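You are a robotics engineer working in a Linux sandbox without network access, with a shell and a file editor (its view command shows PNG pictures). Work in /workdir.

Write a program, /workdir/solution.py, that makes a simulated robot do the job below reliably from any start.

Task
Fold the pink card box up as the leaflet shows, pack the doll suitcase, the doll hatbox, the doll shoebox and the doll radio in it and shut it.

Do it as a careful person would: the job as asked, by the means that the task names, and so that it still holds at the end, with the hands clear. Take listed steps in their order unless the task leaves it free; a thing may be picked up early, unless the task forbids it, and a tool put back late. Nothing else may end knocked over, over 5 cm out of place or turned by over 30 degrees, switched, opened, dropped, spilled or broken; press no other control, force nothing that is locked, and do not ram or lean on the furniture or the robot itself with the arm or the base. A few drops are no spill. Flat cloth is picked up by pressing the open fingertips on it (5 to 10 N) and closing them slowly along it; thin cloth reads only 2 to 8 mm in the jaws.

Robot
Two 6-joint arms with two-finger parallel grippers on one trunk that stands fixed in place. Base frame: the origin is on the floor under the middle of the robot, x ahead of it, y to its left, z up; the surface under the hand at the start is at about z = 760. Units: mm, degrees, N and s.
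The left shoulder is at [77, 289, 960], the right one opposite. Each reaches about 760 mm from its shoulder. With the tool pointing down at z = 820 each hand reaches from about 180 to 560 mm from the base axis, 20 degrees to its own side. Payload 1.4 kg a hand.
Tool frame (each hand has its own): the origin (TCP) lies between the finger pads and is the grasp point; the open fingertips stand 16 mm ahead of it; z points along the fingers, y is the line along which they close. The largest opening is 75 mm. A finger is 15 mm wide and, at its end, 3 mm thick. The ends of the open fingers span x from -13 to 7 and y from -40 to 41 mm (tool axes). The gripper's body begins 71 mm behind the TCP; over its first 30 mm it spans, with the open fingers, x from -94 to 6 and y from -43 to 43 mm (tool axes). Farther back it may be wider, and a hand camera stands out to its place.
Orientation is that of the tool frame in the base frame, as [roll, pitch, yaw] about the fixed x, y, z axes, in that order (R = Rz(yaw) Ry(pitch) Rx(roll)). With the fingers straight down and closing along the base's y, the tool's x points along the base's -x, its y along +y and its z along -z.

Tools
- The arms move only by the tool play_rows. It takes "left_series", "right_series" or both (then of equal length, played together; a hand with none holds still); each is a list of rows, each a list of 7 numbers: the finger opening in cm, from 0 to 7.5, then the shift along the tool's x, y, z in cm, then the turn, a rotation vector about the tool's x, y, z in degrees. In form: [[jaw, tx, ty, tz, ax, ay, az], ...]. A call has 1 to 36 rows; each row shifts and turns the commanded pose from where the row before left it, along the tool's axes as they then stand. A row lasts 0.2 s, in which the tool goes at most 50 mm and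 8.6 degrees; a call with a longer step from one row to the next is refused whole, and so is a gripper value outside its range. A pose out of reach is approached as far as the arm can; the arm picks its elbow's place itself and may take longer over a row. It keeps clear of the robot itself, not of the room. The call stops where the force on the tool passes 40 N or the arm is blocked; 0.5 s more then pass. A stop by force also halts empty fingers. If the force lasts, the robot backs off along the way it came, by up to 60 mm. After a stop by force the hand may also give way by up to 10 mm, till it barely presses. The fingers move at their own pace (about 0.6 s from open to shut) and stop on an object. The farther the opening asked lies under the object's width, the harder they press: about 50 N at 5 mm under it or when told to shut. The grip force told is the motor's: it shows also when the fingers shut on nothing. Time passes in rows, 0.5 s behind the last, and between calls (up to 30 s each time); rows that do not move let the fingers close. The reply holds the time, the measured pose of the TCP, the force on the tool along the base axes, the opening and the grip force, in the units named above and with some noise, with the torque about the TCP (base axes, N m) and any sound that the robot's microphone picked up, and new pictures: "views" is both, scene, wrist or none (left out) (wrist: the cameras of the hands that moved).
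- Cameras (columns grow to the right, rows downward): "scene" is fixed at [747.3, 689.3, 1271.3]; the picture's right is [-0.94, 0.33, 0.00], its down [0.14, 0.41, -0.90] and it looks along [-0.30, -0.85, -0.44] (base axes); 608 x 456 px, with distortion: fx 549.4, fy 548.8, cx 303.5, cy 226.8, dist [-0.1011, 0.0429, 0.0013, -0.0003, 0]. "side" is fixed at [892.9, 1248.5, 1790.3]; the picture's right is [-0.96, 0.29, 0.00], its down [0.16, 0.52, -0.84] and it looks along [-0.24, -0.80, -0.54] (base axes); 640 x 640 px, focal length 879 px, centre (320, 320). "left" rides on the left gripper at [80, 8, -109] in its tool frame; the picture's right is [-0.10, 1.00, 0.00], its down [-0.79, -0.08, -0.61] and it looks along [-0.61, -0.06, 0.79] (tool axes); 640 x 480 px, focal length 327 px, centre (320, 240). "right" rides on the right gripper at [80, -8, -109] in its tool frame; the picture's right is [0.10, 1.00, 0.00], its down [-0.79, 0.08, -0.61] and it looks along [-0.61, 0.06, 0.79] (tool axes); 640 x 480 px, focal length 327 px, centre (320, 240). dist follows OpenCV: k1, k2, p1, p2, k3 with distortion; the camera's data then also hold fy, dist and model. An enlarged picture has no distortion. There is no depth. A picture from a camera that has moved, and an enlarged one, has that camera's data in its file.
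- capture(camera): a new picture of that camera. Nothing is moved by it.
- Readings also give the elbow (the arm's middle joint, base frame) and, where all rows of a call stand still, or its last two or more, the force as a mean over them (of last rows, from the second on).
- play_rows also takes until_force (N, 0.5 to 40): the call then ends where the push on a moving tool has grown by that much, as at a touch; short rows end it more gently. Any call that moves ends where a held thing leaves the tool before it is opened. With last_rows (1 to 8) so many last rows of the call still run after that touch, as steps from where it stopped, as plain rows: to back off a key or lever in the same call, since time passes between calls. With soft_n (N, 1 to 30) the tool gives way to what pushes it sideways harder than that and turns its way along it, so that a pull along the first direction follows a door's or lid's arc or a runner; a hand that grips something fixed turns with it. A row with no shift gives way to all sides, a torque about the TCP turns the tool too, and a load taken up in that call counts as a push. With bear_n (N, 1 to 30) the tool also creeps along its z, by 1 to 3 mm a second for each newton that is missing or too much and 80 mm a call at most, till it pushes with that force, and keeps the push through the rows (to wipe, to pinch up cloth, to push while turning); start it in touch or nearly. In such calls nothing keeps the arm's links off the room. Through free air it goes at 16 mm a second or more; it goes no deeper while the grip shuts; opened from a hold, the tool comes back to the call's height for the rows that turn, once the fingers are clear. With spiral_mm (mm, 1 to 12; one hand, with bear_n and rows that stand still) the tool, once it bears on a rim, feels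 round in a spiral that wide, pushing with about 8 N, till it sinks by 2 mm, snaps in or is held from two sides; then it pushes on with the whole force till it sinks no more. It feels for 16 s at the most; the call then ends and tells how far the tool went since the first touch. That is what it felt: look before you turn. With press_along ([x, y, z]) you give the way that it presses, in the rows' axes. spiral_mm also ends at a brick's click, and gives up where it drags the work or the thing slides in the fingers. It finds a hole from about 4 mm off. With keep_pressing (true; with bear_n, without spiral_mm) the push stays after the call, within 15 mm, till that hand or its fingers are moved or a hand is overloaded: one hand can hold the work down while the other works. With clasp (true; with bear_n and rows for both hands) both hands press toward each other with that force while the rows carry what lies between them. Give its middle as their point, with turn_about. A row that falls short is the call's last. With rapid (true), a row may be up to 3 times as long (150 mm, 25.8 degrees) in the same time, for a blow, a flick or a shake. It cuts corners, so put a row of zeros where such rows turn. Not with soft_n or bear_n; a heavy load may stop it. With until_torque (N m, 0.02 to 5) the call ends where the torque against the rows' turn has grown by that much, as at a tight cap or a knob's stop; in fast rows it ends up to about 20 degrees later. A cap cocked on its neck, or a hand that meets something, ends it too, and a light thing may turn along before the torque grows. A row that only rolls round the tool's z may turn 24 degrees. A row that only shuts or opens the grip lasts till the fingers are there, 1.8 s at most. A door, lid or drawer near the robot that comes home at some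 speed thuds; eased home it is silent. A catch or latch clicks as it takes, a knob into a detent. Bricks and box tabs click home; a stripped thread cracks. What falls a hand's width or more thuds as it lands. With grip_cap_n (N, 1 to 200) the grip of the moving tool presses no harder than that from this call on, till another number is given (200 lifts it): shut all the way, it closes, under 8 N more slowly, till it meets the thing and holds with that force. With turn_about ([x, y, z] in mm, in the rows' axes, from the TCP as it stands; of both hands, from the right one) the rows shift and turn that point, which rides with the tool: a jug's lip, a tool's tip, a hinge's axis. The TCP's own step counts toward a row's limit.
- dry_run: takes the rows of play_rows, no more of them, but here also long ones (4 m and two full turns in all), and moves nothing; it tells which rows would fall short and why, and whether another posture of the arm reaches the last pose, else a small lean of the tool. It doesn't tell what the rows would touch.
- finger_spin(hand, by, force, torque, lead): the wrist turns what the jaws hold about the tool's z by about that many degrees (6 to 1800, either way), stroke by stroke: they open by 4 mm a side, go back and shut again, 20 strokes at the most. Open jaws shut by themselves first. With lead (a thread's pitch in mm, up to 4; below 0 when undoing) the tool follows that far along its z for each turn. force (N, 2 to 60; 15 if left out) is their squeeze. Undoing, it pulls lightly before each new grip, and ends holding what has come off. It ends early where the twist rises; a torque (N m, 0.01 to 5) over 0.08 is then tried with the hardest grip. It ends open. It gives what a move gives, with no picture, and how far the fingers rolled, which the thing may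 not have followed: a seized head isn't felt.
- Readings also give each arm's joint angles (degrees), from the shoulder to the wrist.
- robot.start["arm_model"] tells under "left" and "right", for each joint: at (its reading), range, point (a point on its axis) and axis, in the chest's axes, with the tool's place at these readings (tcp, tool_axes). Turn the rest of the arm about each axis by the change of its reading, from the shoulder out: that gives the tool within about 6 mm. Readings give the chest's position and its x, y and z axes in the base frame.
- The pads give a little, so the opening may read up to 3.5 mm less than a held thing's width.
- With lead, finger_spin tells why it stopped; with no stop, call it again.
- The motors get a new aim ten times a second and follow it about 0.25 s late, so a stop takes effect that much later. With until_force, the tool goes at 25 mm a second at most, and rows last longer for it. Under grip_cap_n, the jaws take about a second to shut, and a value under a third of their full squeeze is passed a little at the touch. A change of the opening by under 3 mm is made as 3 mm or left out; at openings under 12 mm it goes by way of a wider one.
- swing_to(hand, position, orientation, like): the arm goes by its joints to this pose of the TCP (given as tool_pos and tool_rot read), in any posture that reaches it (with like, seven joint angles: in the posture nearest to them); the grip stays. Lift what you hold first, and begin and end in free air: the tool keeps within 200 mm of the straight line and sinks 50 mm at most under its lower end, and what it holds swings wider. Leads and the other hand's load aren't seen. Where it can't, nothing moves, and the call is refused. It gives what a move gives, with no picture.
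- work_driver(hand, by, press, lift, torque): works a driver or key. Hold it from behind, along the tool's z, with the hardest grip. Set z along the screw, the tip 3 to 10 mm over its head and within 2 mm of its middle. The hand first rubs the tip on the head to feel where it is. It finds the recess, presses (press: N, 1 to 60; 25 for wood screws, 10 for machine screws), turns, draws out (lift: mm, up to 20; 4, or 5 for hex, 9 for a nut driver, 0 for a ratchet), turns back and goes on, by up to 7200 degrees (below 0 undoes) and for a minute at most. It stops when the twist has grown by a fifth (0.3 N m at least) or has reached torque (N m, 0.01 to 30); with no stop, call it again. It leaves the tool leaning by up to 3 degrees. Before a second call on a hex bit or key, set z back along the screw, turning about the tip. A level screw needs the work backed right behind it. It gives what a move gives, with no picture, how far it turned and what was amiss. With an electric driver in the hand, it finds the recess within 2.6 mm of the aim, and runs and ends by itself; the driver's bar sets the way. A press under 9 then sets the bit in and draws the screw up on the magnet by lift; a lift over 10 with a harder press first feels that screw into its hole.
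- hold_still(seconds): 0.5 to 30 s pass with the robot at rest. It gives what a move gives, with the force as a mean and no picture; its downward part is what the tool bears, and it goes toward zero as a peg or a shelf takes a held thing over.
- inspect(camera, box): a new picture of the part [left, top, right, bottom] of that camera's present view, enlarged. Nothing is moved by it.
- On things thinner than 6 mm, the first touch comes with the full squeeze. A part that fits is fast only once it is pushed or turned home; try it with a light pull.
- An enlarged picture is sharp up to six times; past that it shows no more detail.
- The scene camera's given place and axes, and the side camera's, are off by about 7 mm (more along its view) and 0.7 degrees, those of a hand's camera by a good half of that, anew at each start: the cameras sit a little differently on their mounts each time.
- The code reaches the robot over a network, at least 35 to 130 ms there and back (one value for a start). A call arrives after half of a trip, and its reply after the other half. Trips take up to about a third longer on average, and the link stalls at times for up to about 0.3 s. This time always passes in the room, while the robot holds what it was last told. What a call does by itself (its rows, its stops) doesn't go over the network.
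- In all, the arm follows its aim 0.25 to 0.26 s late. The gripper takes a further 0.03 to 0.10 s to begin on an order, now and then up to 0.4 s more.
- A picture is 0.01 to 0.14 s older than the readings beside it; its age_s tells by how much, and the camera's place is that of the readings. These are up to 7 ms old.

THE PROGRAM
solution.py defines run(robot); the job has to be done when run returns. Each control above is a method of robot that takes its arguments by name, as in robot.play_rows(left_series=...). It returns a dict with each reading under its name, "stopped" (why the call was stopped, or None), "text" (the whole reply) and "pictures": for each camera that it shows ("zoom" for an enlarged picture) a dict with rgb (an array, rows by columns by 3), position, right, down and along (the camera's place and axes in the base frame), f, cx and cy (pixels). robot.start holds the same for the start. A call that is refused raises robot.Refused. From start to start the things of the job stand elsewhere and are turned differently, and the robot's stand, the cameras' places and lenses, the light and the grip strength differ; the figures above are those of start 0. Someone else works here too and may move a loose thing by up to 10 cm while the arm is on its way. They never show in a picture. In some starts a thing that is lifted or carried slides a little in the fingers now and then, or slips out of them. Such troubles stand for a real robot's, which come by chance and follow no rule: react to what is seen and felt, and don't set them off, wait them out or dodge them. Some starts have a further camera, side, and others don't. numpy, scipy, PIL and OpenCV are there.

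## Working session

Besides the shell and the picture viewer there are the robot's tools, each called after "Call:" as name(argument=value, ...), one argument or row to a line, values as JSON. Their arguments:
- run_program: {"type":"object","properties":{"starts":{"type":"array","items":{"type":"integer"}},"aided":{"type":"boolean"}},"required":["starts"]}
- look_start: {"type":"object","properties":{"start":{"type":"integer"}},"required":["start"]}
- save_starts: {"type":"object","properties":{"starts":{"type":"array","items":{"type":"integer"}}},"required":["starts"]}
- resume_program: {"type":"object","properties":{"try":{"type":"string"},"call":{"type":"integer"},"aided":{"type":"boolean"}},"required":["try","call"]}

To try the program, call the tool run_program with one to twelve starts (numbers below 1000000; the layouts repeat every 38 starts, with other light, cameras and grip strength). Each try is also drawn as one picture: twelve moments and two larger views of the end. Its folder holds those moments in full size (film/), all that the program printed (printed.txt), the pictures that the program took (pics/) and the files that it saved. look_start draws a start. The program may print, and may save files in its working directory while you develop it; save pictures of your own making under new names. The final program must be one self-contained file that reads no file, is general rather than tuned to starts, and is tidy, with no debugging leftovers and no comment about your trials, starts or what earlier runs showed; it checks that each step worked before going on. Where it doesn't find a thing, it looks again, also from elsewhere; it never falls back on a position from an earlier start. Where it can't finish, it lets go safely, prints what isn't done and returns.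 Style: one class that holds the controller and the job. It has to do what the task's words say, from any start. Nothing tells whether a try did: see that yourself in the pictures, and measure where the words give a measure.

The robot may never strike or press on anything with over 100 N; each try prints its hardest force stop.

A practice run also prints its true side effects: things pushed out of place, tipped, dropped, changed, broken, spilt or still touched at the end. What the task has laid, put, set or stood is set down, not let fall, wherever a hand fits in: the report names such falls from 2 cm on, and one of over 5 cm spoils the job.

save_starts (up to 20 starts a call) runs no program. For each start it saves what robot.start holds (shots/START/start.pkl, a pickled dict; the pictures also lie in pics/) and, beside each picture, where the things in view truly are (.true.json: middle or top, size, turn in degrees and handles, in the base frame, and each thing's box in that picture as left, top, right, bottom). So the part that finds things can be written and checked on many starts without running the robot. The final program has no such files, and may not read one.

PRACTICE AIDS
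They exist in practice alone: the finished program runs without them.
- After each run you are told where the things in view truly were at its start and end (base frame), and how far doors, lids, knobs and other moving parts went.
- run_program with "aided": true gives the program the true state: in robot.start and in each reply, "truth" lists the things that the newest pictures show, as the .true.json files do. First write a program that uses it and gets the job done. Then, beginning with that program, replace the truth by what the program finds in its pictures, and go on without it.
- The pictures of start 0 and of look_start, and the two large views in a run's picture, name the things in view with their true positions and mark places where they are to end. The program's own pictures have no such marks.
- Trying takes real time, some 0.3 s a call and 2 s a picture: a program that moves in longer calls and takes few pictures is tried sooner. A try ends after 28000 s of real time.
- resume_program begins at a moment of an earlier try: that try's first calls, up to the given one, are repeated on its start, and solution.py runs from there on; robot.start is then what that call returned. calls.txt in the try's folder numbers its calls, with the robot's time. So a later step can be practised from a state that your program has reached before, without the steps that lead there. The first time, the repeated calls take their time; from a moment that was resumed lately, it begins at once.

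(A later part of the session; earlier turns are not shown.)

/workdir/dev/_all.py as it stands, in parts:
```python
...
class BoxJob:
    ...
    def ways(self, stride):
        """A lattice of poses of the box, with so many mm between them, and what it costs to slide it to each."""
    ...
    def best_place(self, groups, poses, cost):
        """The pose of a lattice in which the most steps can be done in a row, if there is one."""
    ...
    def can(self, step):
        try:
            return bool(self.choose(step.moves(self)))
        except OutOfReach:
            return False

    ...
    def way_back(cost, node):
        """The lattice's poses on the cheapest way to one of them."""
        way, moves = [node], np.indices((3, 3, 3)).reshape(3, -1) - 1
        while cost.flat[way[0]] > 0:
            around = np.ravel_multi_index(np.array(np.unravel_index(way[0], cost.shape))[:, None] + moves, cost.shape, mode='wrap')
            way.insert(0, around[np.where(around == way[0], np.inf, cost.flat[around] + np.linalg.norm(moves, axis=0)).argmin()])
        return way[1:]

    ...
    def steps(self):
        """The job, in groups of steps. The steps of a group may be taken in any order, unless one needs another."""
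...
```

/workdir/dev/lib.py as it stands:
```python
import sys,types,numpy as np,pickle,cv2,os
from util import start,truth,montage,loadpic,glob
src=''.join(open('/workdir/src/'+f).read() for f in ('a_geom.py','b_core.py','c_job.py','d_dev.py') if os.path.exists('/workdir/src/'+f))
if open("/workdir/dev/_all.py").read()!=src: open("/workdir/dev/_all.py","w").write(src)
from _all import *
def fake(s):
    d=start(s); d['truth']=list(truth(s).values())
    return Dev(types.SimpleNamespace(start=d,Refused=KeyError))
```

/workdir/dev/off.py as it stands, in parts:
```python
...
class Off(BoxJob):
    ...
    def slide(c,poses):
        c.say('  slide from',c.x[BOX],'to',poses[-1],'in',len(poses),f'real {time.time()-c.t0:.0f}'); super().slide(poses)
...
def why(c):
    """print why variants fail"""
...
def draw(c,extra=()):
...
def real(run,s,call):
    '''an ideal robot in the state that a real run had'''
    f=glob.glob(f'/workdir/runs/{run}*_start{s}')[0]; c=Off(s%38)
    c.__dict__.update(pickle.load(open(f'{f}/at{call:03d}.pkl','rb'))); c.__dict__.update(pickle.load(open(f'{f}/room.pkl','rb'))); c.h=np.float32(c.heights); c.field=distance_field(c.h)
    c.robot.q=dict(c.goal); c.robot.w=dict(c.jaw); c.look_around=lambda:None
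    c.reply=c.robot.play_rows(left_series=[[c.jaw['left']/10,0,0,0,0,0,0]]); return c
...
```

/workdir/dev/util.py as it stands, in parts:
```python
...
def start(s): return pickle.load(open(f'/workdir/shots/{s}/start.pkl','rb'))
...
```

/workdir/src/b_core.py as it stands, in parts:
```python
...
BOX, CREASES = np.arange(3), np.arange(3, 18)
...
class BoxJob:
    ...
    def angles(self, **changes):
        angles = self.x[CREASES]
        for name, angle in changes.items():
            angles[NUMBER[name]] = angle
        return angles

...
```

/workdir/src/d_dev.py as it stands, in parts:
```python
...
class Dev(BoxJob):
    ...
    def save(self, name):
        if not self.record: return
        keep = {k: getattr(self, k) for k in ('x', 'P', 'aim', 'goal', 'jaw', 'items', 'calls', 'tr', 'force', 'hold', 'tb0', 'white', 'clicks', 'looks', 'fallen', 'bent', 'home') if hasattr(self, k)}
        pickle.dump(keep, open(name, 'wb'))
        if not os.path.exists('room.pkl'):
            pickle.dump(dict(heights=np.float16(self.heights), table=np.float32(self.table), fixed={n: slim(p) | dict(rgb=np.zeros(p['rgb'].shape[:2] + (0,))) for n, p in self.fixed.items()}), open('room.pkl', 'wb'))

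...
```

```bash
cd /workdir/src && sed -n 420,760p b_core.py
```

```text
        self.P[which, which] += np.square(spread)

    # ------------------------------------------------------------ keeping clear

    def card_gaps(self, centres, radii, frames, skip):
        """The least distance of balls from the table and from each panel."""
        gaps = {'table': (centres[..., 2] - radii).min(-1)}
        columns, radii = np.moveaxis(centres, -1, 0).astype(np.float32, 'C'), np.float32(radii)
        for k, name in enumerate(NAMES):
            if name not in skip:
                corners = PANELS[name][3] @ frames[0][k][:, :2].T + frames[1][k]
                middle, half = np.float32([(corners.max(0) + corners.min(0)) / 2, np.ptp(corners, axis=0) / 2 + 3])
                beyond = reduce(np.maximum, [abs(columns[i] - middle[i]) - half[i] for i in range(3)]) - radii
                near = beyond < 20
                beyond[near] = panel_gap(frames, name, centres[near]) - np.broadcast_to(radii, near.shape)[near]
                gaps[name] = beyond.min(-1)
        return gaps

    def item_gap(self, name, points):
        """About how far points of the base frame are from an item."""
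        pose, size = self.items[name], np.array(ITEMS[name][0])
        x, y, z = np.moveaxis(abs((points - [*pose[:2], TABLE + pose[3] + size[2] / 2]) @ about(Z, pose[2])), -1, 0)
        beside = np.hypot(x, y) - size[0] / 2 if name == 'hatbox' else np.maximum(x - size[0] / 2, y - size[1] / 2)
        return np.maximum(beside, z - size[2] / 2)

    def room_gaps(self, points):
        """Distance of points of the base frame from the things around and the items that are still to be packed."""
        loose = [self.item_gap(name, points).clip(0) for name in self.items if not self.packed(name)]
        return reduce(np.minimum, loose, self.field[cells(points)])

    def gaps(self, hand, q, opening, frames=None, skip=(), other=None):
        """The arm's least distance from the table, the card, the things around and the other arm."""
        centres, radii = self.arm_balls(hand, q, opening)
        fingers, radii = radii == 0, radii + LOOSE
        gaps = self.card_gaps(centres, radii, frames or panel_frames(self.angles()), skip)
        axes, origin = self.box_frame()
        world = centres @ axes.T + origin
        around = self.field[cells(world)] - radii
        gaps['room'] = around[..., ~fingers if 'low things' in skip else slice(None)].min(-1)
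        low = world[..., 2] - radii < TABLE + 60
        for name in self.items.keys() - set(skip):
            gaps[name] = np.full(low.shape, 35.)
            gaps[name][low] = self.item_gap(name, world[low]) - np.broadcast_to(radii, low.shape)[low]
            gaps[name] = gaps[name].min(-1)
        if 'arm' not in skip:
            other = (self.reading(OTHER[hand]), self.jaw[OTHER[hand]]) if other is None else other
            gaps['arm'] = self.apart(hand, q, opening, *other)
        return gaps

    def apart(self, hand, q, opening, other_q, other_opening):
        """The least distance between the arms."""
        (mine, radii), (theirs, _) = self.arm_balls(hand, q, opening), self.arm_balls(OTHER[hand], other_q, other_opening)
        big = (radii > 0) | (np.arange(len(radii)) % 9 == 0)
        mine, theirs, radii = np.float32(mine[..., big, :]), np.float32(theirs[..., big, :]), np.float32(radii + LOOSE)[big]
        squares = (mine ** 2).sum(-1)[..., None] + (theirs ** 2).sum(-1)[..., None, :] - 2 * mine @ np.swapaxes(theirs, -1, -2)
        return (np.sqrt(np.maximum(squares, 0)) - radii[:, None] - radii).min((-1, -2))

    def beam_gap(self, hand, q):
        """The arm's least distance from the robot's beam."""
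        centres, radii = self.arm_balls(hand, q, 0)
        centres = in_room(self.x[None, BOX], centres)[0]
        return (np.linalg.norm(centres - np.clip(centres, *BEAM), axis=-1) - radii).min(-1)

    def clearance(self, hand, q, opening, **options):
        return np.min(list(self.gaps(hand, q, opening, **options).values()), 0)

    def raised(self, hand, q, opening, other):
        """Joint readings straight above these, as far up as it takes to get well clear."""
        place, axes = self.tool(hand, q)
        above, room = self.joints(hand, place + np.outer(range(0, 71, 10), Z), axes[None].repeat(8, 0))
        above[0], room[0] = q, 9
        clear = self.clearance(hand, above, opening, other=other)
        return above[(np.cumprod((room > 4) & (clear > min(clear[0] - 2, 8))) * (99 + np.minimum(clear, 30) - .2 * np.arange(8))).argmax()]

    def way_between(self, hand, start, end, opening, margin, other, tries):
        """Joint readings of a free way from start to end, through as few stops as can be found."""
        def free(a, b):
            q = np.linspace(a, b, int(abs(b - a).max() / 2.5) + 2)
            ease = np.minimum(abs(q - start).max(1) / 2 + ends[0], abs(q - end).max(1) / 2 + ends[1])
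            return (self.clearance(hand, q, opening, other=other) >= np.minimum(margin, ease)).all()

        ends = self.clearance(hand, np.array([start, end]), opening, other=other) - 1
        if free(start, end):
            return [end]
        trees = [[[start]], [[end]]]
        for count in range(tries):
            tree, facing = trees[count % 2], trees[1 - count % 2]
            branch = tree[self.random.integers(len(tree))]
            stop = branch[-1] + self.random.random() * .5 * (facing[0][0] - branch[-1]) + \
                self.random.random() * (self.random.normal(size=6) * [10, 8, 12, 20, 20, 30] - [0, 15, 0, 0, 0, 0])
            stop = np.clip(stop, LIMITS[:, 0] + 6, LIMITS[:, 1] - 6)
            if inverse(hand, *forward(hand, stop))[1] < 3 or abs(inverse(hand, *forward(hand, stop))[0] - stop).max() > .1 \
                    or not free(branch[-1], stop):
                continue
            tree.append(branch + [stop])
            for rest in sorted(facing, key=lambda b: len(b) * 30 + abs(b[-1] - stop).max())[:3]:
                if free(stop, rest[-1]):
                    way = tree[-1] + rest[::-1]
                    return (way[::-1] if count % 2 else way)[1:]
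        return None

    # ------------------------------------------------------------ moving

    def rows(self, hand, goals, jaws, extra):
        """Rows that lead the joints through these readings, with an allowance for their friction, and each row's goal."""
        rows, numbers, last, (old_place, old_axes) = [], [], self.goal[hand], self.aim[hand]
        for i, (goal, jaw) in enumerate(zip(goals, jaws)):
            order = goal + self.drag[hand] * np.clip((goal - last) / .06, -1, 1) + extra[i]
            place, axes = forward(hand, np.clip(order, *(LIMITS + [1, -1]).T))
            swing = turn_of(old_axes.T @ axes)
            count = int(max(np.linalg.norm(place - old_place) / 48, np.linalg.norm(swing) / 8.4)) + 1
            for j in range(count):
                shift = (old_axes @ turn(swing * j / count)).T @ (place - old_place) / count
                rows.append([float(v) for v in (np.clip(jaw, 0, 75) / 10, *shift / 10, *swing / count)])
            numbers += [i] * count
            last, old_place, old_axes = goal, place, axes
        return rows, numbers

    def play(self, hand, goals, jaws, extra=0., resumes=3):
        """Moves a hand as far as its rows are in reach. It goes on if card merely slips out between open fingers."""
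        jaws, extra = np.broadcast_to(jaws, len(goals)), np.broadcast_to(extra, (len(goals), 6))
        rows, numbers = self.rows(hand, goals, jaws, extra)
        for first in range(0, len(rows), 36):
            part = rows[first:first + 36]
            short = re.search(r'fall short: rows? (\d+).*', self.robot.dry_run(**{hand + '_series': part})['text'])
            part = part[:int(short[1]) - 1] if short else part
            if part and not self.send(hand, part):
                slip = re.search(r'row (\d+).*left the tool', self.reply['stopped'])
                done = slip and numbers[first + min(int(slip[1]), len(part)) - 1]
                if not (slip and resumes and jaws[done] > 3):
                    raise Stopped(f"the {hand} arm was stopped: {self.reply['stopped']}")
                if self.hold and self.hold.hand != hand:
                    self.pin(self.hold, self.hold.press)
                return self.play(hand, goals[done:], jaws[done:], extra[done:], resumes - 1)
            if short:
                self.stay(hand)
                raise Stopped(f'the {hand} arm would {short[0]}')
        self.goal[hand] = goals[-1]

    def send(self, hand, rows, **options):
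        """Plays rows and tells whether they ran to their end."""
        self.reply = self.robot.play_rows(**{hand + '_series': rows}, **options)
        self.clicks += self.reply['text'].count('click')
        for row in np.array(rows):
            place, axes = self.aim[hand]
            self.aim[hand], self.jaw[hand] = (place + 10 * axes @ row[1:4], axes @ turn(row[4:])), 10 * row[0]
        return self.heed_stop()

    def heed_stop(self):
        """After a stop, both hands rest where they have got to. Tells whether the last move ran to its end."""
        for hand in SIDE if self.reply['stopped'] else ():
            self.stay(hand)
            self.aim[hand] = forward(hand, self.reading(hand))
        return not self.reply['stopped']

    def stay(self, hand):
        """Takes the pose that a hand has got to as its goal, with no push, and gives its place."""
        self.goal[hand], self.force[hand] = self.reading(hand), 0 * Z
        return self.tool(hand)[0]

    def clamp(self, hand, jaw, force=200):
        """Moves the fingers alone, and gives the opening that they come to."""
        for _ in range(3):
            if self.send(hand, [[float(jaw) / 10, 0, 0, 0, 0, 0, 0]] * 2, grip_cap_n=force):
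                break
        return self.opening(hand)

    def travel(self, hand, way, jaw):
        """Takes a hand through free air, by way of these joint readings. Its fingers move once they are clear."""
        stops, goals = [self.reading(hand), *way], []
        for a, b in zip(stops[:-1], stops[1:]):
            if goals and np.array_equal(a, b):
                continue
            places, axes = forward(hand, np.linspace(a, b, 9))
            length = np.linalg.norm(np.diff(places, axis=0), axis=1).max() * 8
            swing = np.linalg.norm(turn_of(np.swapaxes(axes[:-1], 1, 2) @ axes[1:]), axis=1).max() * 8
            count = int(max(length / 34, swing / 6)) + 2
            share = np.linspace(0, 1, count + 1)[1:, None]
            goals += list(a + (b - a) * (share - .1 * sin(360 * share)))
        clear = np.min([self.clearance(hand, np.array(goals), opening) for opening in np.linspace(jaw, self.jaw[hand], 3)], 0)
        self.play(hand, goals, np.where(np.arange(len(goals)) < np.argmax(clear >= min(clear.max(), 10)), self.jaw[hand], jaw))
        if shift_by(hand, goals[-1], self.reading(hand) - goals[-1]) > 9:
            self.aim_anew(hand)

    def aim_anew(self, hand):
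        """Sends a hand to its goal by its pose, since rows that fall a little short leave its aim off unnoticed."""
        place, axes = forward(hand, self.goal[hand])
        self.trace('RESYNC', hand, self.reading(hand) - self.goal[hand], self.reply[OTHER[hand] + '_contact_force'])
        with suppress(self.robot.Refused):
            self.reply = self.robot.swing_to(hand=hand, position=place.tolist(), like=np.insert(self.goal[hand], 2, 0).tolist(),
                                             orientation=Rotation.from_matrix(axes).as_euler('xyz', degrees=True).tolist())
            self.aim[hand] = place, axes
            self.trace('RESYNC', self.reply['stopped'], self.reading(hand) - self.goal[hand], self.reply[OTHER[hand] + '_contact_force'])
            self.heed_stop()

    def push(self, hand, q, force, tip=(0, 0, 15)):
        """What to add to joint readings so that a point of the tool pushes with a force (box frame)."""
        place, axes = forward(hand, q)
        lever = jacobian(hand, q, (place + axes @ np.array(tip, float))[..., None, :])
        return np.degrees(apply(lever, np.asarray(force, float) @ self.arm_frame(hand)[0]) / STIFFNESS)

    def follow(self, hand, places, axes=None, jaws=None, forces=0., tip=(0, 0, 15), step=4):
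        """Leads the tool through poses of the box frame, while a point of it pushes with these forces."""
        places = np.reshape(places, (-1, 3))
        last = (*self.tool(hand, self.goal[hand]), self.jaw[hand], self.force[hand])
        keys = zip(places, np.broadcast_to(last[1] if axes is None else axes, (len(places), 3, 3)),
                   np.broadcast_to(last[2] if jaws is None else jaws, len(places)), np.broadcast_to(forces, places.shape))
        path = []
        for key in keys:
            swing = turn_of(key[1] @ last[1].T)
            length = max(np.linalg.norm(key[0] - last[0]), 1.5 * np.linalg.norm(swing), abs(key[2] - last[2]) / 2)
            for u in np.linspace(0, 1, int(max(length / step, np.linalg.norm(key[3] - last[3]) / 4)) + 2)[1:]:
                path.append([turn(u * swing) @ last[1] if i == 1 else last[i] + u * (key[i] - last[i]) for i in range(4)])
            last = key
        places, axes, jaws, forces = map(np.array, zip(*path))
        goals = self.joints(hand, places, axes)[0]
        extra = self.push(hand, goals, forces, tip)
        self.play(hand, goals, jaws, extra * GIVE / np.maximum(shift_by(hand, goals, extra), GIVE)[:, None])
        self.force[hand] = forces[-1]

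    def leans(self, most=60, count=6000):
        """Random tool axes that lean from straight down by no more than so much."""
        lean, bearing = most * np.sqrt(self.random.random(count)), self.random.uniform(0, 360, count)
        return turn(np.c_[cos(bearing), sin(bearing), 0 * lean] * lean[:, None]) @ \
            about(Z, self.random.uniform(0, 360, count)) @ DOWN

    # ------------------------------------------------------------ looking around

    def lookouts(self, hand, low, high, steep, count=60000):
        """Random joint readings with the fingers between two corners (box frame) and the camera looking down at
        least so steeply; and the camera's axes and place at each."""
        axes = self.leans(70, count)
        places = self.random.uniform(low, high, (count, 3))
        q, room = self.joints(hand, places, axes)
        eyes, axes = places + axes @ MOUNT[hand][1], axes @ MOUNT[hand][0]
        good = (room > 7) & (axes[:, 2, 2] < -sin(steep)) & (q[:, 1] > -40)
        return q[good], axes[good], eyes[good]

    @staticmethod
    def in_sight(axes, eyes, points):
        """For each of a hand camera's poses, which points lie in the part of its picture that the hand leaves free."""
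        x, y, z = np.moveaxis((points - eyes[:, None]) @ axes, -1, 0)
        return (abs(x) < .9 * z) & (y > -.68 * z) & (y < .12 * z)

    def outlooks(self, count):
        """Takes each hand to places high above the table, and then out of the fixed cameras' way. Names the camera
        that is ready each time."""
        ground = np.array([(x, y, z) for x in range(-450, 451, 50) for y in range(-300, 451, 50) for z in (0, 150)], float)
        worth = np.exp(-(ground[:, :2] ** 2).sum(1) / 450 ** 2) * (in_room(self.x[None, BOX], ground)[0, :, 0] > 150)
        for hand in ('right', 'left'):
            self.bring({OTHER[hand]: (PARK, 75)})
            q, axes, eyes = (part[:800] for part in self.lookouts(hand, (-450, -450, 335), (450, 450, 390), 45))
            sight = self.in_sight(axes, eyes, ground) * (self.clearance(hand, q, 75) > 12)[:, None]
            fresh = np.minimum(.2 + 2 * self.in_sight(axes, eyes, card_points(self.shape())).mean(1), 1)
            for _ in range(count):
                best = (sight @ worth * fresh * np.exp(-np.linalg.norm(q - self.reading(hand), axis=1) / 250)).argmax()
                worth *= 1 - .25 * sight[best]
                fresh *= 1 - np.exp(-((eyes - eyes[best]) ** 2).sum(1) / 90 ** 2)
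                self.bring({hand: (q[best], 75)})
                yield hand
        self.bring({'left': (PARK, 75)})
        yield from self.fixed

    def survey(self, count):
        return [self.shoot(name) for name in self.outlooks(count)]

    def tiles(self, name):
        """Enlarged pictures of what a camera sees of the table around the box."""
        view = self.view(self.shoot(name))
        size, near = np.array(view.free.shape[::-1]) // (3 if name in SIDE else 4), np.linalg.norm(GROUND[..., :2] - self.x[:2], axis=-1) < 400
        near &= (lookup(view, view.free, GROUND) > .99) & (GROUND[..., 0] > BEAM[1, 0])
        corners, counts = np.unique(project(view.picture, (GROUND[near] - view.eye) @ view.axes) // size * size, axis=0, return_counts=True)
        return (self.shoot(name, [*corner, *corner + size]) for corner in corners[counts > 150])

    def calibrate(self, hand, count=4):
        """Looks at the blank from several sides and from near by, so that the estimate learns the arm's errors."""
        q, axes, eyes = self.lookouts(hand, (-170, -140, 70), (170, 140, 150), 35)
        q = q[self.in_sight(axes, eyes, card_points(self.shape())[::5]).mean(1) > .45][:200]
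        q = q[self.clearance(hand, q, 75) > 30]
        apart = np.full(len(q), 1e3) - np.linalg.norm(q - self.reading(hand), axis=1)
        for _ in range(min(count, len(q))):
            best = apart.argmax()
            apart = np.minimum(apart, np.linalg.norm((q - q[best]) * [2, 1.5, 1, 1, 1.5, .6], axis=1))
            self.bring({hand: (q[best], 75)}, margin=25)
            self.trace('calibrated', hand, round(self.study(self.shoot(hand), 2)))

    def look_around(self):
        """Finds the blank, the items and what stands around them, and learns the errors of arms and cameras."""
        first = [self.develop(name, picture) for name, picture in self.reply['pictures'].items()]
        self.fixed = {picture['name']: picture for picture in first if picture['name'] in FIXED}
        self.x[BOX] = self.find_box(first)[0][0]
        for hand in SIDE:
            self.travel(hand, [np.r_[self.reading(hand)[0], PARK[1:]]], 75)
        for count in (7, 9):
            pictures = self.survey(count)
            poses, area = self.find_box(pictures)
            if area < 1e5:
                continue
            for hand in SIDE:
                self.study_fingers(hand, pictures)
            if self.settle(poses, pictures) and self.find_items(ITEMS, pictures):
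                break
        else:
            raise GivenUp("the blank or an item isn't to be seen")
        self.home = np.mean([pose[:2] for pose in self.items.values()], 0)
        self.map_room(pictures, self.find_wires(tile for name in self.outlooks(3) for tile in self.tiles(name)))
        for hand in SIDE:
            self.calibrate(hand)
            self.bring({hand: (PARK, 75)})

    def card_shown(self, picture):
        marks = self.edge_marks(picture, self.x, 10, self.arm_mask(picture, self.x))
        return len(marks['sought']) if marks else 0

    def close_up(self, name):
        """An enlarged picture of the box from a fixed camera."""
        picture = self.fixed[name]
        axes, eye = self.camera(picture, self.x)
        pixels, size = project(picture, (card_points(self.shape()) - eye) @ axes), np.array(picture['rgb'].shape[1::-1])
        half = np.minimum(max((np.ptp(pixels, axis=0) / 2 + 35) / [4, 3]) * np.array([4, 3]), size / 2)
        middle = np.clip((pixels.min(0) + pixels.max(0)) / 2, half, size - half)
        return self.shoot(name, [*middle - half, *middle + half])

    def edge_view(self, picture):
        """A view with the card's edges, and the pixels that show neither card nor an item."""
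        view = self.view(picture)
        distance = np.percentile(np.linalg.norm(card_points(self.shape()) - self.camera(picture, self.x)[1], axis=1), 15)
        slack = round(np.clip((HSL if picture['name'] in SIDE else FSL) * picture['f'] / distance, 1, 12))
        card = card_colour(view.image)
        for name, pose in self.items.items():
            view.free &= card | (grown(silhouette(view, item_points(name, pose), np.zeros(48)), 3) == 0)
        return varied(weighed(view, 2 * card - 1, self.box_frame()[1], 4), edges=card_edges(view.image, slack), slack=slack,
                      bare=view.free * (1 - grown(card, 3 * slack, -2 * slack)))

    def locate(self, views, panels):
        """Takes the pose near the old one at which the views bear out some panels best, and tells how well they do."""
        angles = self.angles()
        poses = np.array([self.x[BOX], climb(lambda pose: self.card_cover(views, pose, angles), self.x[BOX], [16, 16, 8], 3)[1]])
        for spread in (4, 2):
            poses = np.r_[poses, poses.repeat(6 * spread, 0) + self.random.normal(size=(12 * spread, 3)) * [spread, spread, spread / 3]]
            scores, counts = support(views, poses, np.tile(angles, (len(poses), 1)), panels)
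```

```bash
cd /workdir/src && sed -n 761,900p b_core.py
```

```text
            best = (scores + (8 + .03 * counts[0]) * (np.arange(len(poses)) == 0)).argmax()
            poses = poses[[0, scores.argmax()]]
        if best:
            self.shift_box(poses[1])
            self.doubt(BOX, [4, 4, 1.5])
        return scores[best] / (counts[best] + 20)

    def scan(self, views, names, inertia):
        """Takes the angles of some creases that the views bear out best, if that is by more than the inertia.
        Tells by how much they beat quite different ones."""
        creases, unexplained = [NUMBER[name] for name in names], []
        panels, (least, most), old = CARRIED[:, creases].any(1), SWINGS[creases].T, self.angles()
        most = np.where([name in self.bent for name in names], most, 30)
        for view in views:
            _, at, _, _, seen = edge_pixels(view.picture, *self.camera(view.picture, self.x), self.shape(), EDGES, view.free)
            taken, at = np.zeros(view.free.shape), at[seen & ~panels[EDGES[:, 0].astype(int)]].astype(int)
            taken[at[:, 1], at[:, 0]] = 1
            unexplained.append(varied(view, free=view.free & (grown(taken, view.slack + 2) == 0)))
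        tried, scores = np.zeros((0, len(NAMES))), np.zeros(0)
        for spread in (0, 7, 3) if len(names) > 1 else (0,):
            if spread:
                angles = tried[np.argsort(-scores)[:20]].repeat(15, 0)
                angles[:, creases] = np.clip(angles[:, creases] + self.random.normal(0, spread, (300, len(names))), least, most)
            else:
                shares = np.array(list(product(np.linspace(0, 1, (60, 24, 10)[len(names) - 1]), repeat=len(names))))
                angles = np.tile(old, (len(shares) + 1, 1))
                angles[1:, creases] = least + shares * (most - least)
            tried = np.r_[tried, angles]
            scores = np.r_[scores, support(unexplained, np.tile(self.x[BOX], (len(angles), 1)), angles, panels)[0]]
        best = (scores + inertia * np.exp(-((tried - old) ** 2).sum(1) / 12 ** 2) + (np.arange(len(tried)) == 0)).argmax()
        if best:
            self.forget(CREASES[creases], 4)
        self.x[CREASES] = tried[best]
        return scores[best] - scores[abs(tried - tried[best]).max(1) > 20].max(initial=-99)

    def update(self, pictures, names, others):
        """Fits the box's pose and the named creases to pictures, and other creases that clearly differ. Tells how
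        well the pictures bear out the whole, and which of the named creases they leave in doubt."""
        views, creases = [self.edge_view(picture) for picture in pictures], [NUMBER[name] for name in names]
        self.doubt(BOX, [1, 1, .4])
        self.doubt(CREASES[[NUMBER[name] for name in others]], 1)
        self.forget(CREASES[creases], 4)
        self.locate(views, ~CARRIED[:, creases].any(1))
        if len(names) > 1:
            self.scan(views, names, WEAK)
        margins = self.margins = {name: self.scan(views, [name], WEAK if {*names} & {*carriers(name)} else STRONG) for name in NAMES if name in (*names, *others)}
        quality = self.quality = self.locate(views, CARRIED[:, 0] | True)
        for picture in pictures:
            self.study(picture)
        return quality, [name for name, k in zip(names, CREASES[creases]) if margins[name] < 5 or self.P[k, k] > 2 ** 2]

    def idle_hands(self):
        """The hands that press on nothing."""
        return [hand for hand in SIDE if np.linalg.norm(self.force[hand]) < 3]

    def snapshots(self):
        """Pictures from the fixed cameras and the idle hands."""
        return [self.close_up(name) for name in self.fixed] + [self.shoot(hand) for hand in self.idle_hands()]

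    def vantage(self, names, pictures):
        """A picture from a new place, where a free hand sees best how some creases stand."""
        panels = CARRIED[:, [NUMBER[name] for name in names]].any(1)
        rows, best = EDGES[panels[EDGES[:, 0].astype(int)]], (0,)
        points = card_points(self.shape())[panels[CARD[:, 0].astype(int)]]
        points = points[::len(points) // 8 + 1]
        for picture in {picture['name']: picture for picture in pictures if picture['name'] in SIDE}.values():
            hand, other = picture['name'], OTHER[picture['name']]
            q, axes, eyes = self.lookouts(hand, points.mean(0) + [-200, -200, 90], points.mean(0) + [200, 200, 220], 30)
            centres, radii = self.arm_balls(other, self.reading(other), self.opening(other))
            rays = unit(points - eyes[:, None])[:, :, None]
            hidden = (np.linalg.norm(np.cross(centres[radii > 0] - eyes[:, None, None], rays), axis=-1) < radii[radii > 0] + 10).any(-1)
            merit = (self.in_sight(axes, eyes, points) & ~hidden).mean(1) ** 2 * np.exp(-np.linalg.norm(q - self.reading(hand), axis=1) / 200)
            for old in pictures:
                merit *= 1 - np.exp(-((eyes - self.camera(old, self.x)[1]) ** 2).sum(1) / 80 ** 2)
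            keep = np.argsort(-merit)[:100]
            keep = keep[self.clearance(hand, q[keep], self.jaw[hand]) > 25]
            (_, at, _, across, seen), (_, moved, *_) = (
                edge_pixels(picture, axes[keep], eyes[keep], self.shape(**{name: self.angle(name) + step for name in names}), rows,
                            np.ones(picture['rgb'].shape[:2], bool)) for step in (0, 1))
            merit = merit[keep] * (seen * np.minimum(abs(((moved - at) * across).sum(-1)), 1.2)).sum(1)
            if merit.max(initial=0) > best[0]:
                best = merit.max(), hand, q[keep[merit.argmax()]]
        if not best[0]:
            self.unpin()
            return self.survey(1) if len(self.idle_hands()) == 2 else []
        self.bring({best[1]: (best[2], self.jaw[best[1]])})
        return [self.shoot(best[1])]

    def guess_lid(self, pictures):
        """Takes the lid to stand as the card's outline in pictures suggests."""
        views, flap = [self.edge_view(picture) for picture in pictures], self.angle('flap') if self.angle('flap') < 75 else 55
        states = [self.angles(back=back, lid=lid, flap=88 if lid > 75 else flap)
                  for back, lid in ((0, 0), (30, 2), (45, 20), (50, 42), (68, 55), (88, 62), (88, 78), (88, 93))]
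        self.x[CREASES] = max(states, key=lambda angles: climb(lambda pose: self.card_cover(views, pose, angles), self.x[BOX], [6, 6, 3], 0)[0])

    def look(self, **expected):
        """Brings the estimate up to date, after a step that should have left some creases at these angles. Where
        the pictures leave a doubt, more are taken from elsewhere."""
        self.x[CREASES] = self.angles(**expected)
        fast = ('front', 'top', 'inner', 'earL', 'earR', 'sideL', 'sideR') * (self.clicks > 1)
        fast += ('rearL', 'rearR', 'wingL', 'wingR', 'flap') * any(map(self.packed, self.items))
        names, others = [name for name in expected if name not in fast], [name for name in NAMES[1:] if name not in fast]
        pictures, before, quality = self.snapshots(), self.supposing(), 1
        for count, least in enumerate((.2, .1, 0, 0)):
            self.x, self.P, self.items = before.x.copy(), before.P.copy(), dict(before.items)
            if count > 1 and quality < 0:
                self.shift_box(max(self.find_box(pictures)[0], key=lambda pose: (count == 2) * cos(pose[2] - self.x[2])))
                self.forget(BOX, [6, 6, 2])
            if 'lid' in names:
                self.guess_lid(pictures)
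            quality, doubtful = self.update(pictures, names, others)
            if quality > least and (not doubtful or count > 1):
                return
            if quality > least:
                pictures += self.vantage(doubtful, pictures)
            elif count < 3:
                self.unpin()
                pictures += self.survey(1 + count)
        raise Trouble("the box isn't to be made out")
```

```bash
cd /workdir/dev; cat > m2.py <<'E'
from off import *
import resource
c=real('080',66,1004)
def rss(): return resource.getrusage(resource.RUSAGE_SELF).ru_maxrss/1e3
print(rss())
g=c.steps(); t=time.time()
print(c.angles().round(), {k:v.round() for k,v in c.items.items()})
poses,cost=c.ways(18.); print('ways',rss(),time.time()-t,(cost<900).sum())
n=c.best_place([g[-1]],poses,cost); print('best',rss(),time.time()-t,n is not None and poses[n])
c.slide(poses[c.way_back(cost,n)]); print(rss())
E
python m2.py 2>&1 | tail
```

```text
172.58
[ 0. 89. 82. 99. 32.  1. 58. 91. 90. 93. 96. 91. 90. 95. 96.] {'suitcase': array([ 311., -106., 1382.,    4.]), 'hatbox': array([ 418., -119., 1400.,    4.]), 'shoebox': array([ 391.,  -60., 1265.,    4.]), 'radio': array([ 372., -111., 1352.,    4.])}
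ways 239.636 1.3333053588867188 4777
best 456.008 5.1227617263793945 [ 353.7  -98.8 1627.6]
  slide from [ 358.6 -101.7 1277.6] to [ 353.7  -98.8 1627.6] in 1 real 5
456.008
```

```bash
cd /workdir/dev; cat > m2.py <<'E'
from off import *
import tracemalloc,functools
c=real('080',66,1004)
peak={}
def wrap(name):
    f=getattr(BoxJob,name)
    def g(*a,**k):
        base=tracemalloc.get_traced_memory()[0]; tracemalloc.reset_peak(); r=f(*a,**k); p=tracemalloc.get_traced_memory()[1]
        peak[name]=max(peak.get(name,0),round((p-base)/1e6)); return r
    setattr(BoxJob,name,g)
for n in 'within_reach card_clear options side_by_side tuck_move lid_move pins holds'.split(): wrap(n)
tracemalloc.start()
g=c.steps()
poses,cost=c.ways(18.)
n=c.best_place([g[-1]],poses,cost); print(peak)
E
python m2.py 2>&1 | tail -3; grep -n "def at_poses" -A6 ../src/a_geom.py; grep -n "def in_room" -A6 ../src/a_geom.py;  grep -n "def foremost" -A8 ../src/a_geom.py; grep -n "def hand_balls" -A22 ../src/a_geom.py
```

```text
{'within_reach': 108, 'tuck_move': 275, 'lid_move': 277, 'pins': 23, 'holds': 23, 'card_clear': 22, 'options': 36, 'side_by_side': 1}
406:def at_poses(measure, poses, points):
407-    """A measure of some points of the box frame, for each of very many poses of the box."""
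408-    return np.concatenate([measure(in_room(part, points)) for part in np.array_split(poses, len(poses) // 1000 + 1)])
409-
410-
411-# ---------------------------------------------------------------- pictures
412-
400:def in_room(poses, points):
401-    """Where points of the box frame lie in the base frame, for each of many poses of the box."""
402-    places = np.tensordot(about(Z, poses[:, 2]), points, ([2], [-1]))
403-    return np.moveaxis(places, 1, -1) + np.c_[poses[:, :2], 0 * poses[:, 0] + TABLE].reshape(-1, *[1] * (points.ndim - 1), 3)
404-
405-
406-def at_poses(measure, poses, points):
182:def foremost(axes, direction, depth=99.):
183-    """The point of a finger's pad that lies farthest in a direction, among those near its lowest point."""
184-    x, z = [6.5, 6.5, -5, -13, -22, -39], [-20, 15.5, 15.5, 8, 0, -13]
185-    share = np.linspace(0, 5, 61)
186-    outline = np.c_[np.interp(share, range(6), x), 0 * share, np.interp(share, range(6), z)]
187-    placed = outline @ np.swapaxes(axes, -1, -2)
188-    near = placed[..., 2] <= placed[..., 2].min(-1, keepdims=True) + depth
189-    return outline[np.where(near, placed @ direction, -np.inf).argmax(-1)]
190-
157:def hand_balls(opening):
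158-    """Balls [x, y, z, radius] that outline the hand, in the tool frame."""
159-    balls = []
160-    for side in (1, -1):
161-        slices = finger_points(side, opening)
162-        for upper, lower in zip(slices[:-1], slices[1:]):
163-            for u in (0, .5):
164-                a, b, c, d = upper + u * (lower - upper)
165-                count = int((a[0] - d[0]) / 9) + 2
166-                balls += [[*p, 0] for p in np.r_[np.linspace(a, d, count), np.linspace(b, c, count)]]
167-    balls += [[x, y, -80, 15] for x in np.linspace(-82, -8, 5) for y in np.linspace(-30, 30, 4)]
168-    balls += [[-44, 0, z, 33] for z in (-110, -135, -166)]
169-    balls += [[x, 0, -124, 14] for x in (0, 20, 40, 60)] + [[90, 0, -117, 27]]
170-    return np.array(balls)
171-
172-
173-def link_balls(points, directions, side):
174-    """Balls that outline the wrist with its motor, the forearm and the upper arm."""
175-    shares = [(3, 0, 42), (3, .5, 38), (3, 1, 38)] + [(k, u, 44) for k in (1, 2) for u in (.4, .6, .8)] + \
176-             [(2, 0, 52), (2, .2, 50)]
177-    centres = [points[..., k, :] * (1 - u) + points[..., k + 1, :] * u for k, u, _ in shares]
178-    centres += [points[..., 4, :] + side * out * directions[..., 4, :] for out in (45, 82)]
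179-    return np.stack(centres, -2), np.array([radius for _, _, radius in shares] + [38, 38.])
```

```bash
cd /workdir/dev; cat > m3.py <<'E'
from off import *
import glob
f=sorted(glob.glob('/workdir/runs/080_start49/at*.pkl'))[-1]; call=int(f.split('at')[-1][:-4]); print(call)
c=real('080',49,call); print(c.x[BOX],c.angles().round())
for st in (18.,9.,12.):
    poses,cost=c.ways(st); print(st,(cost<900).sum(),np.isfinite(cost).sum(), np.sort(cost.ravel())[[1,5,20,100]])
g=c.steps(); why(c)
s=[x for x in g[0] if x.name=='sideR ajar'][0]
print(c.can(s))
Image.fromarray(draw(c)).save('/workdir/m1.png')
E
python m3.py 2>&1 | tail -30 | cut -c1-250
```

```text
267
[ 256.4 -174.9  199.2] [  0.  -0.   0.   0.   0.  -1.   0.  -0. -45.  -1.   0.  89. -43. -42.  -0.]
18.0 27 27 [ 2.  12.1 47.   inf]
9.0 186 186 [ 1.4  2.2  5.4 43.1]
12.0 102 102 [  1.3   2.3   9.6 148.1]
False
Traceback (most recent call last):
  File "/workdir/dev/m3.py", line 10, in <module>
    Image.fromarray(draw(c)).save('/workdir/m1.png')
    ^^^^^
NameError: name 'Image' is not defined. Did you mean: 'ndimage'?
```

```bash
cd /workdir/dev; sed -i 's/^Image.fromarray(draw(c)).save(.*/cv2.imwrite("\/workdir\/m1.png",draw(c)[...,::-1])/' m3.py; python m3.py 2>&1 | tail -3 | cut -c1-250; ls ../runs/080_start49/film | head -20
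```

```text
9.0 186 186 [ 1.4  2.2  5.4 43.1]
12.0 102 102 [  1.3   2.3   9.6 148.1]
False
00_0s.png
01_29s.png
02_51s.png
03_80s.png
04_104s.png
05_156s.png
06_188s.png
07_233s.png
08_276s.png
09_348s.png
10_425s.png
11_525s.png
```

View /workdir/m1.png

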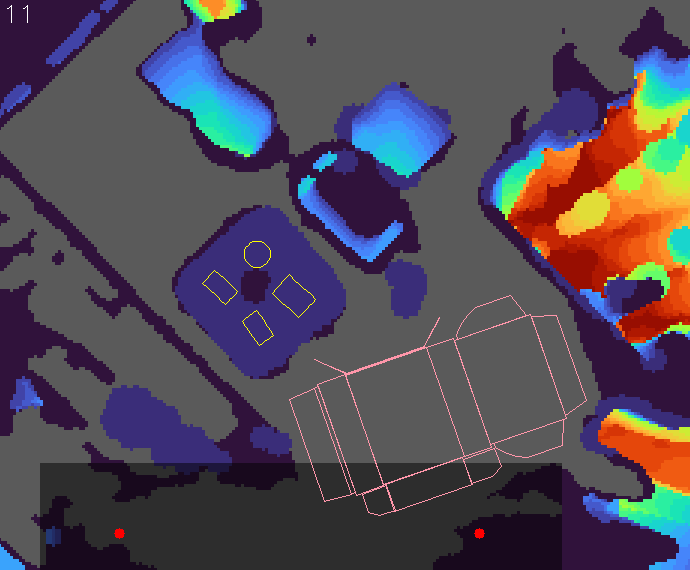

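View /workdir/runs/080_start49/film/11_525s.png

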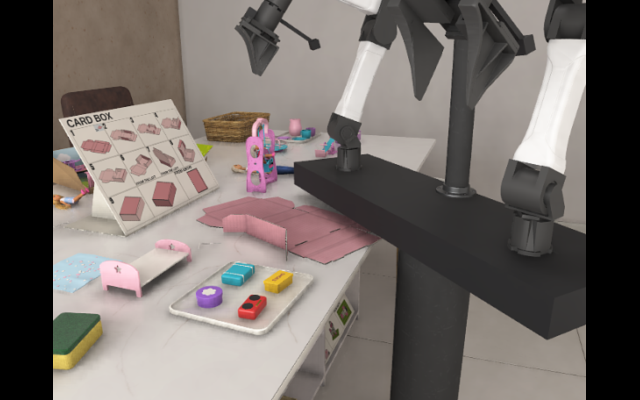

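```bash
cd /workdir/src; sed -n 1,156p a_geom.py
```

```text
"""Folds the pink card box, packs the four doll things in it and shuts it.

Lengths are in mm, angles in degrees. The box frame has its origin on the table under the middle of the
box's bottom, x to the box's right, y toward its lid and z up.
"""
import re
from contextlib import suppress
from copy import copy
from functools import lru_cache, reduce
from itertools import permutations, product
from types import SimpleNamespace

import cv2
import numpy as np
from scipy import ndimage
from scipy.spatial.transform import Rotation

TABLE = 760.0
X, Y, Z = np.eye(3)


def turn(vector):
    """Rotation matrices of rotation vectors."""
    vector = np.asarray(vector, float)
    return Rotation.from_rotvec(vector.reshape(-1, 3), degrees=True).as_matrix().reshape(vector.shape + (3,))


def about(axis, angle):
    """Rotation matrices of angles about one axis."""
    cross = np.cross(np.eye(3), axis)
    return np.eye(3) + np.multiply.outer(sin(angle), cross) + np.multiply.outer(1 - cos(angle), cross @ cross)


def turn_of(matrix):
    return Rotation.from_matrix(matrix).as_rotvec(degrees=True)


def apply(matrix, vector):
    return (matrix @ np.asarray(vector, float)[..., None])[..., 0]


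def unit(vector):
    return vector / np.maximum(np.linalg.norm(vector, axis=-1, keepdims=True), 1e-9)


def sin(angle):
    return np.sin(np.radians(angle))


def cos(angle):
    return np.cos(np.radians(angle))


def atan2(y, x):
    return np.degrees(np.arctan2(y, x))


def acos(value):
    return np.degrees(np.arccos(np.clip(value, -1, 1)))


def varied(move, **changes):
    return SimpleNamespace(**vars(move) | changes)


def variant(move, number):
    """One of a move's variants."""
    return varied(move, **{name: value[number] for name, value in vars(move).items()
                           if isinstance(value, np.ndarray) and len(value) == len(move.merit)})


# ---------------------------------------------------------------- the arms

SIDE = {'left': 1, 'right': -1}
OTHER = {'left': 'right', 'right': 'left'}
LIMITS = np.array([[-148, 173], [-88, 118], [2, 175], [-88, 88], [2, 178], [-118, 118.]])
FLANGE = np.array([[0, 0, 1], [0, 1, 0], [-1, 0, 0.]])
DOWN = np.diag([-1., 1, -1])
UPPER, FORE, WRIST, HAND = 264.0, 252.24, 74.0, np.array([44, 0, 166.3])
FORE_BEND, TIP = 13.76, np.array([.75, 0, 15.5])
STIFFNESS = np.array([80, 80, 80, 10, 10, 10.])  # N m for a radian
GIVE = 195  # how far the tool may be sent beyond what it touches before the arm counts as blocked
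MOUNT = {hand: (np.array([[-.0976 * s, .9952, 0], [-.787, -.0772 * s, -.6122], [-.6093, -.0597 * s, .7907]]).T,
                np.array([80, 7.8 * s, -109.4])) for hand, s in SIDE.items()}


def arm_foot(hand):
    return np.array([60, 300. * SIDE[hand], 960])


def chain(hand, q):
    """The tool's place and axes, and a point on and the direction of each joint's axis."""
    q, s = np.asarray(q, float), SIDE[hand]
    plane = about(Z, -s * q[..., 0])
    out, across = plane[..., 0], plane[..., 1]
    slope = q[..., 1] + q[..., 2] - 90
    pitch = slope + q[..., 3]
    points = [arm_foot(hand) + 0 * out]
    for length, dip in ((20, 0 * slope), (UPPER, q[..., 1] - 90), (FORE, slope - FORE_BEND), (WRIST, pitch)):
        points.append(points[-1] + length * (cos(dip)[..., None] * out - sin(dip)[..., None] * Z))
    wrist = plane @ about(Y, pitch)
    axes = wrist @ about(Z, s * (q[..., 4] - 90)) @ about(X, -s * q[..., 5]) @ FLANGE
    directions = [-s * plane[..., 2], across, across, across, s * wrist[..., 2], -s * axes[..., 2]]
    return points[-1] + axes @ HAND, axes, np.stack(points + points[-1:], -2), np.stack(directions, -2)


def forward(hand, q):
    return chain(hand, q)[:2]


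def inverse(hand, place, axes):
    """Joint angles for tool poses, and how far they stay inside the arm's reach and limits."""
    s = SIDE[hand]
    wrist = place - axes @ HAND - arm_foot(hand)
    far = np.hypot(wrist[..., 0], wrist[..., 1])
    east, north = wrist[..., :1] / far[..., None], wrist[..., 1:2] / far[..., None]
    out, across, up = east * axes[..., 0, :] + north * axes[..., 1, :], east * axes[..., 1, :] - north * axes[..., 0, :], axes[..., 2, :]
    level = np.hypot(out[..., 2], up[..., 2]) + 1e-9
    ahead, down = out[..., 2] / level, -up[..., 2] / level
    r, z = far - 20 - WRIST * ahead, wrist[..., 2] + WRIST * down
    span = np.hypot(r, z)
    elbow = 180 + FORE_BEND - acos((UPPER ** 2 + FORE ** 2 - span ** 2) / (2 * UPPER * FORE))
    shoulder = 90 - atan2(z, r) - acos((UPPER ** 2 + span ** 2 - FORE ** 2) / (2 * UPPER * span))
    roll = atan2(across[..., 0] / level, -down * out[..., 0] - ahead * up[..., 0])
    q = np.stack([-s * atan2(wrist[..., 1], wrist[..., 0]), shoulder, elbow, atan2(down, ahead) - shoulder - elbow + 90,
                  90 + s * atan2(across[..., 2], level), -s * roll], -1)
    return q, np.minimum(joint_room(q), UPPER + FORE - span)


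def jacobian(hand, q, point):
    """Metres that a point of the tool goes for a radian of each joint."""
    _, _, points, directions = chain(hand, q)
    return np.cross(directions, point - points) / 1000


def shift_by(hand, q, change):
    """How far a change of the joints takes the tool."""
    return np.linalg.norm(forward(hand, q + change)[0] - forward(hand, q)[0], axis=-1)


def joint_room(q):
    return np.minimum(q - LIMITS[:, 0], LIMITS[:, 1] - q).min(-1)


def finger_points(side, opening):
    """Corners of slices through one finger, in the tool frame."""
    slices = ((15.5, -5, 2.2), (8, -13, 3.6), (0, -22, 5), (-13, -39, 7), (-26, -58, 12), (-45, -95, 20), (-65, -95, 23))
    return np.array([[[x, side * (opening / 2 + y), z] for x, y in ((6.5, 0), (6.5, thick), (back, thick), (back, 0))]
                     for z, back, thick in slices])


def finger_tip(side, opening):
    return TIP + np.multiply.outer(side * opening / 2, Y)


@lru_cache(64)
```

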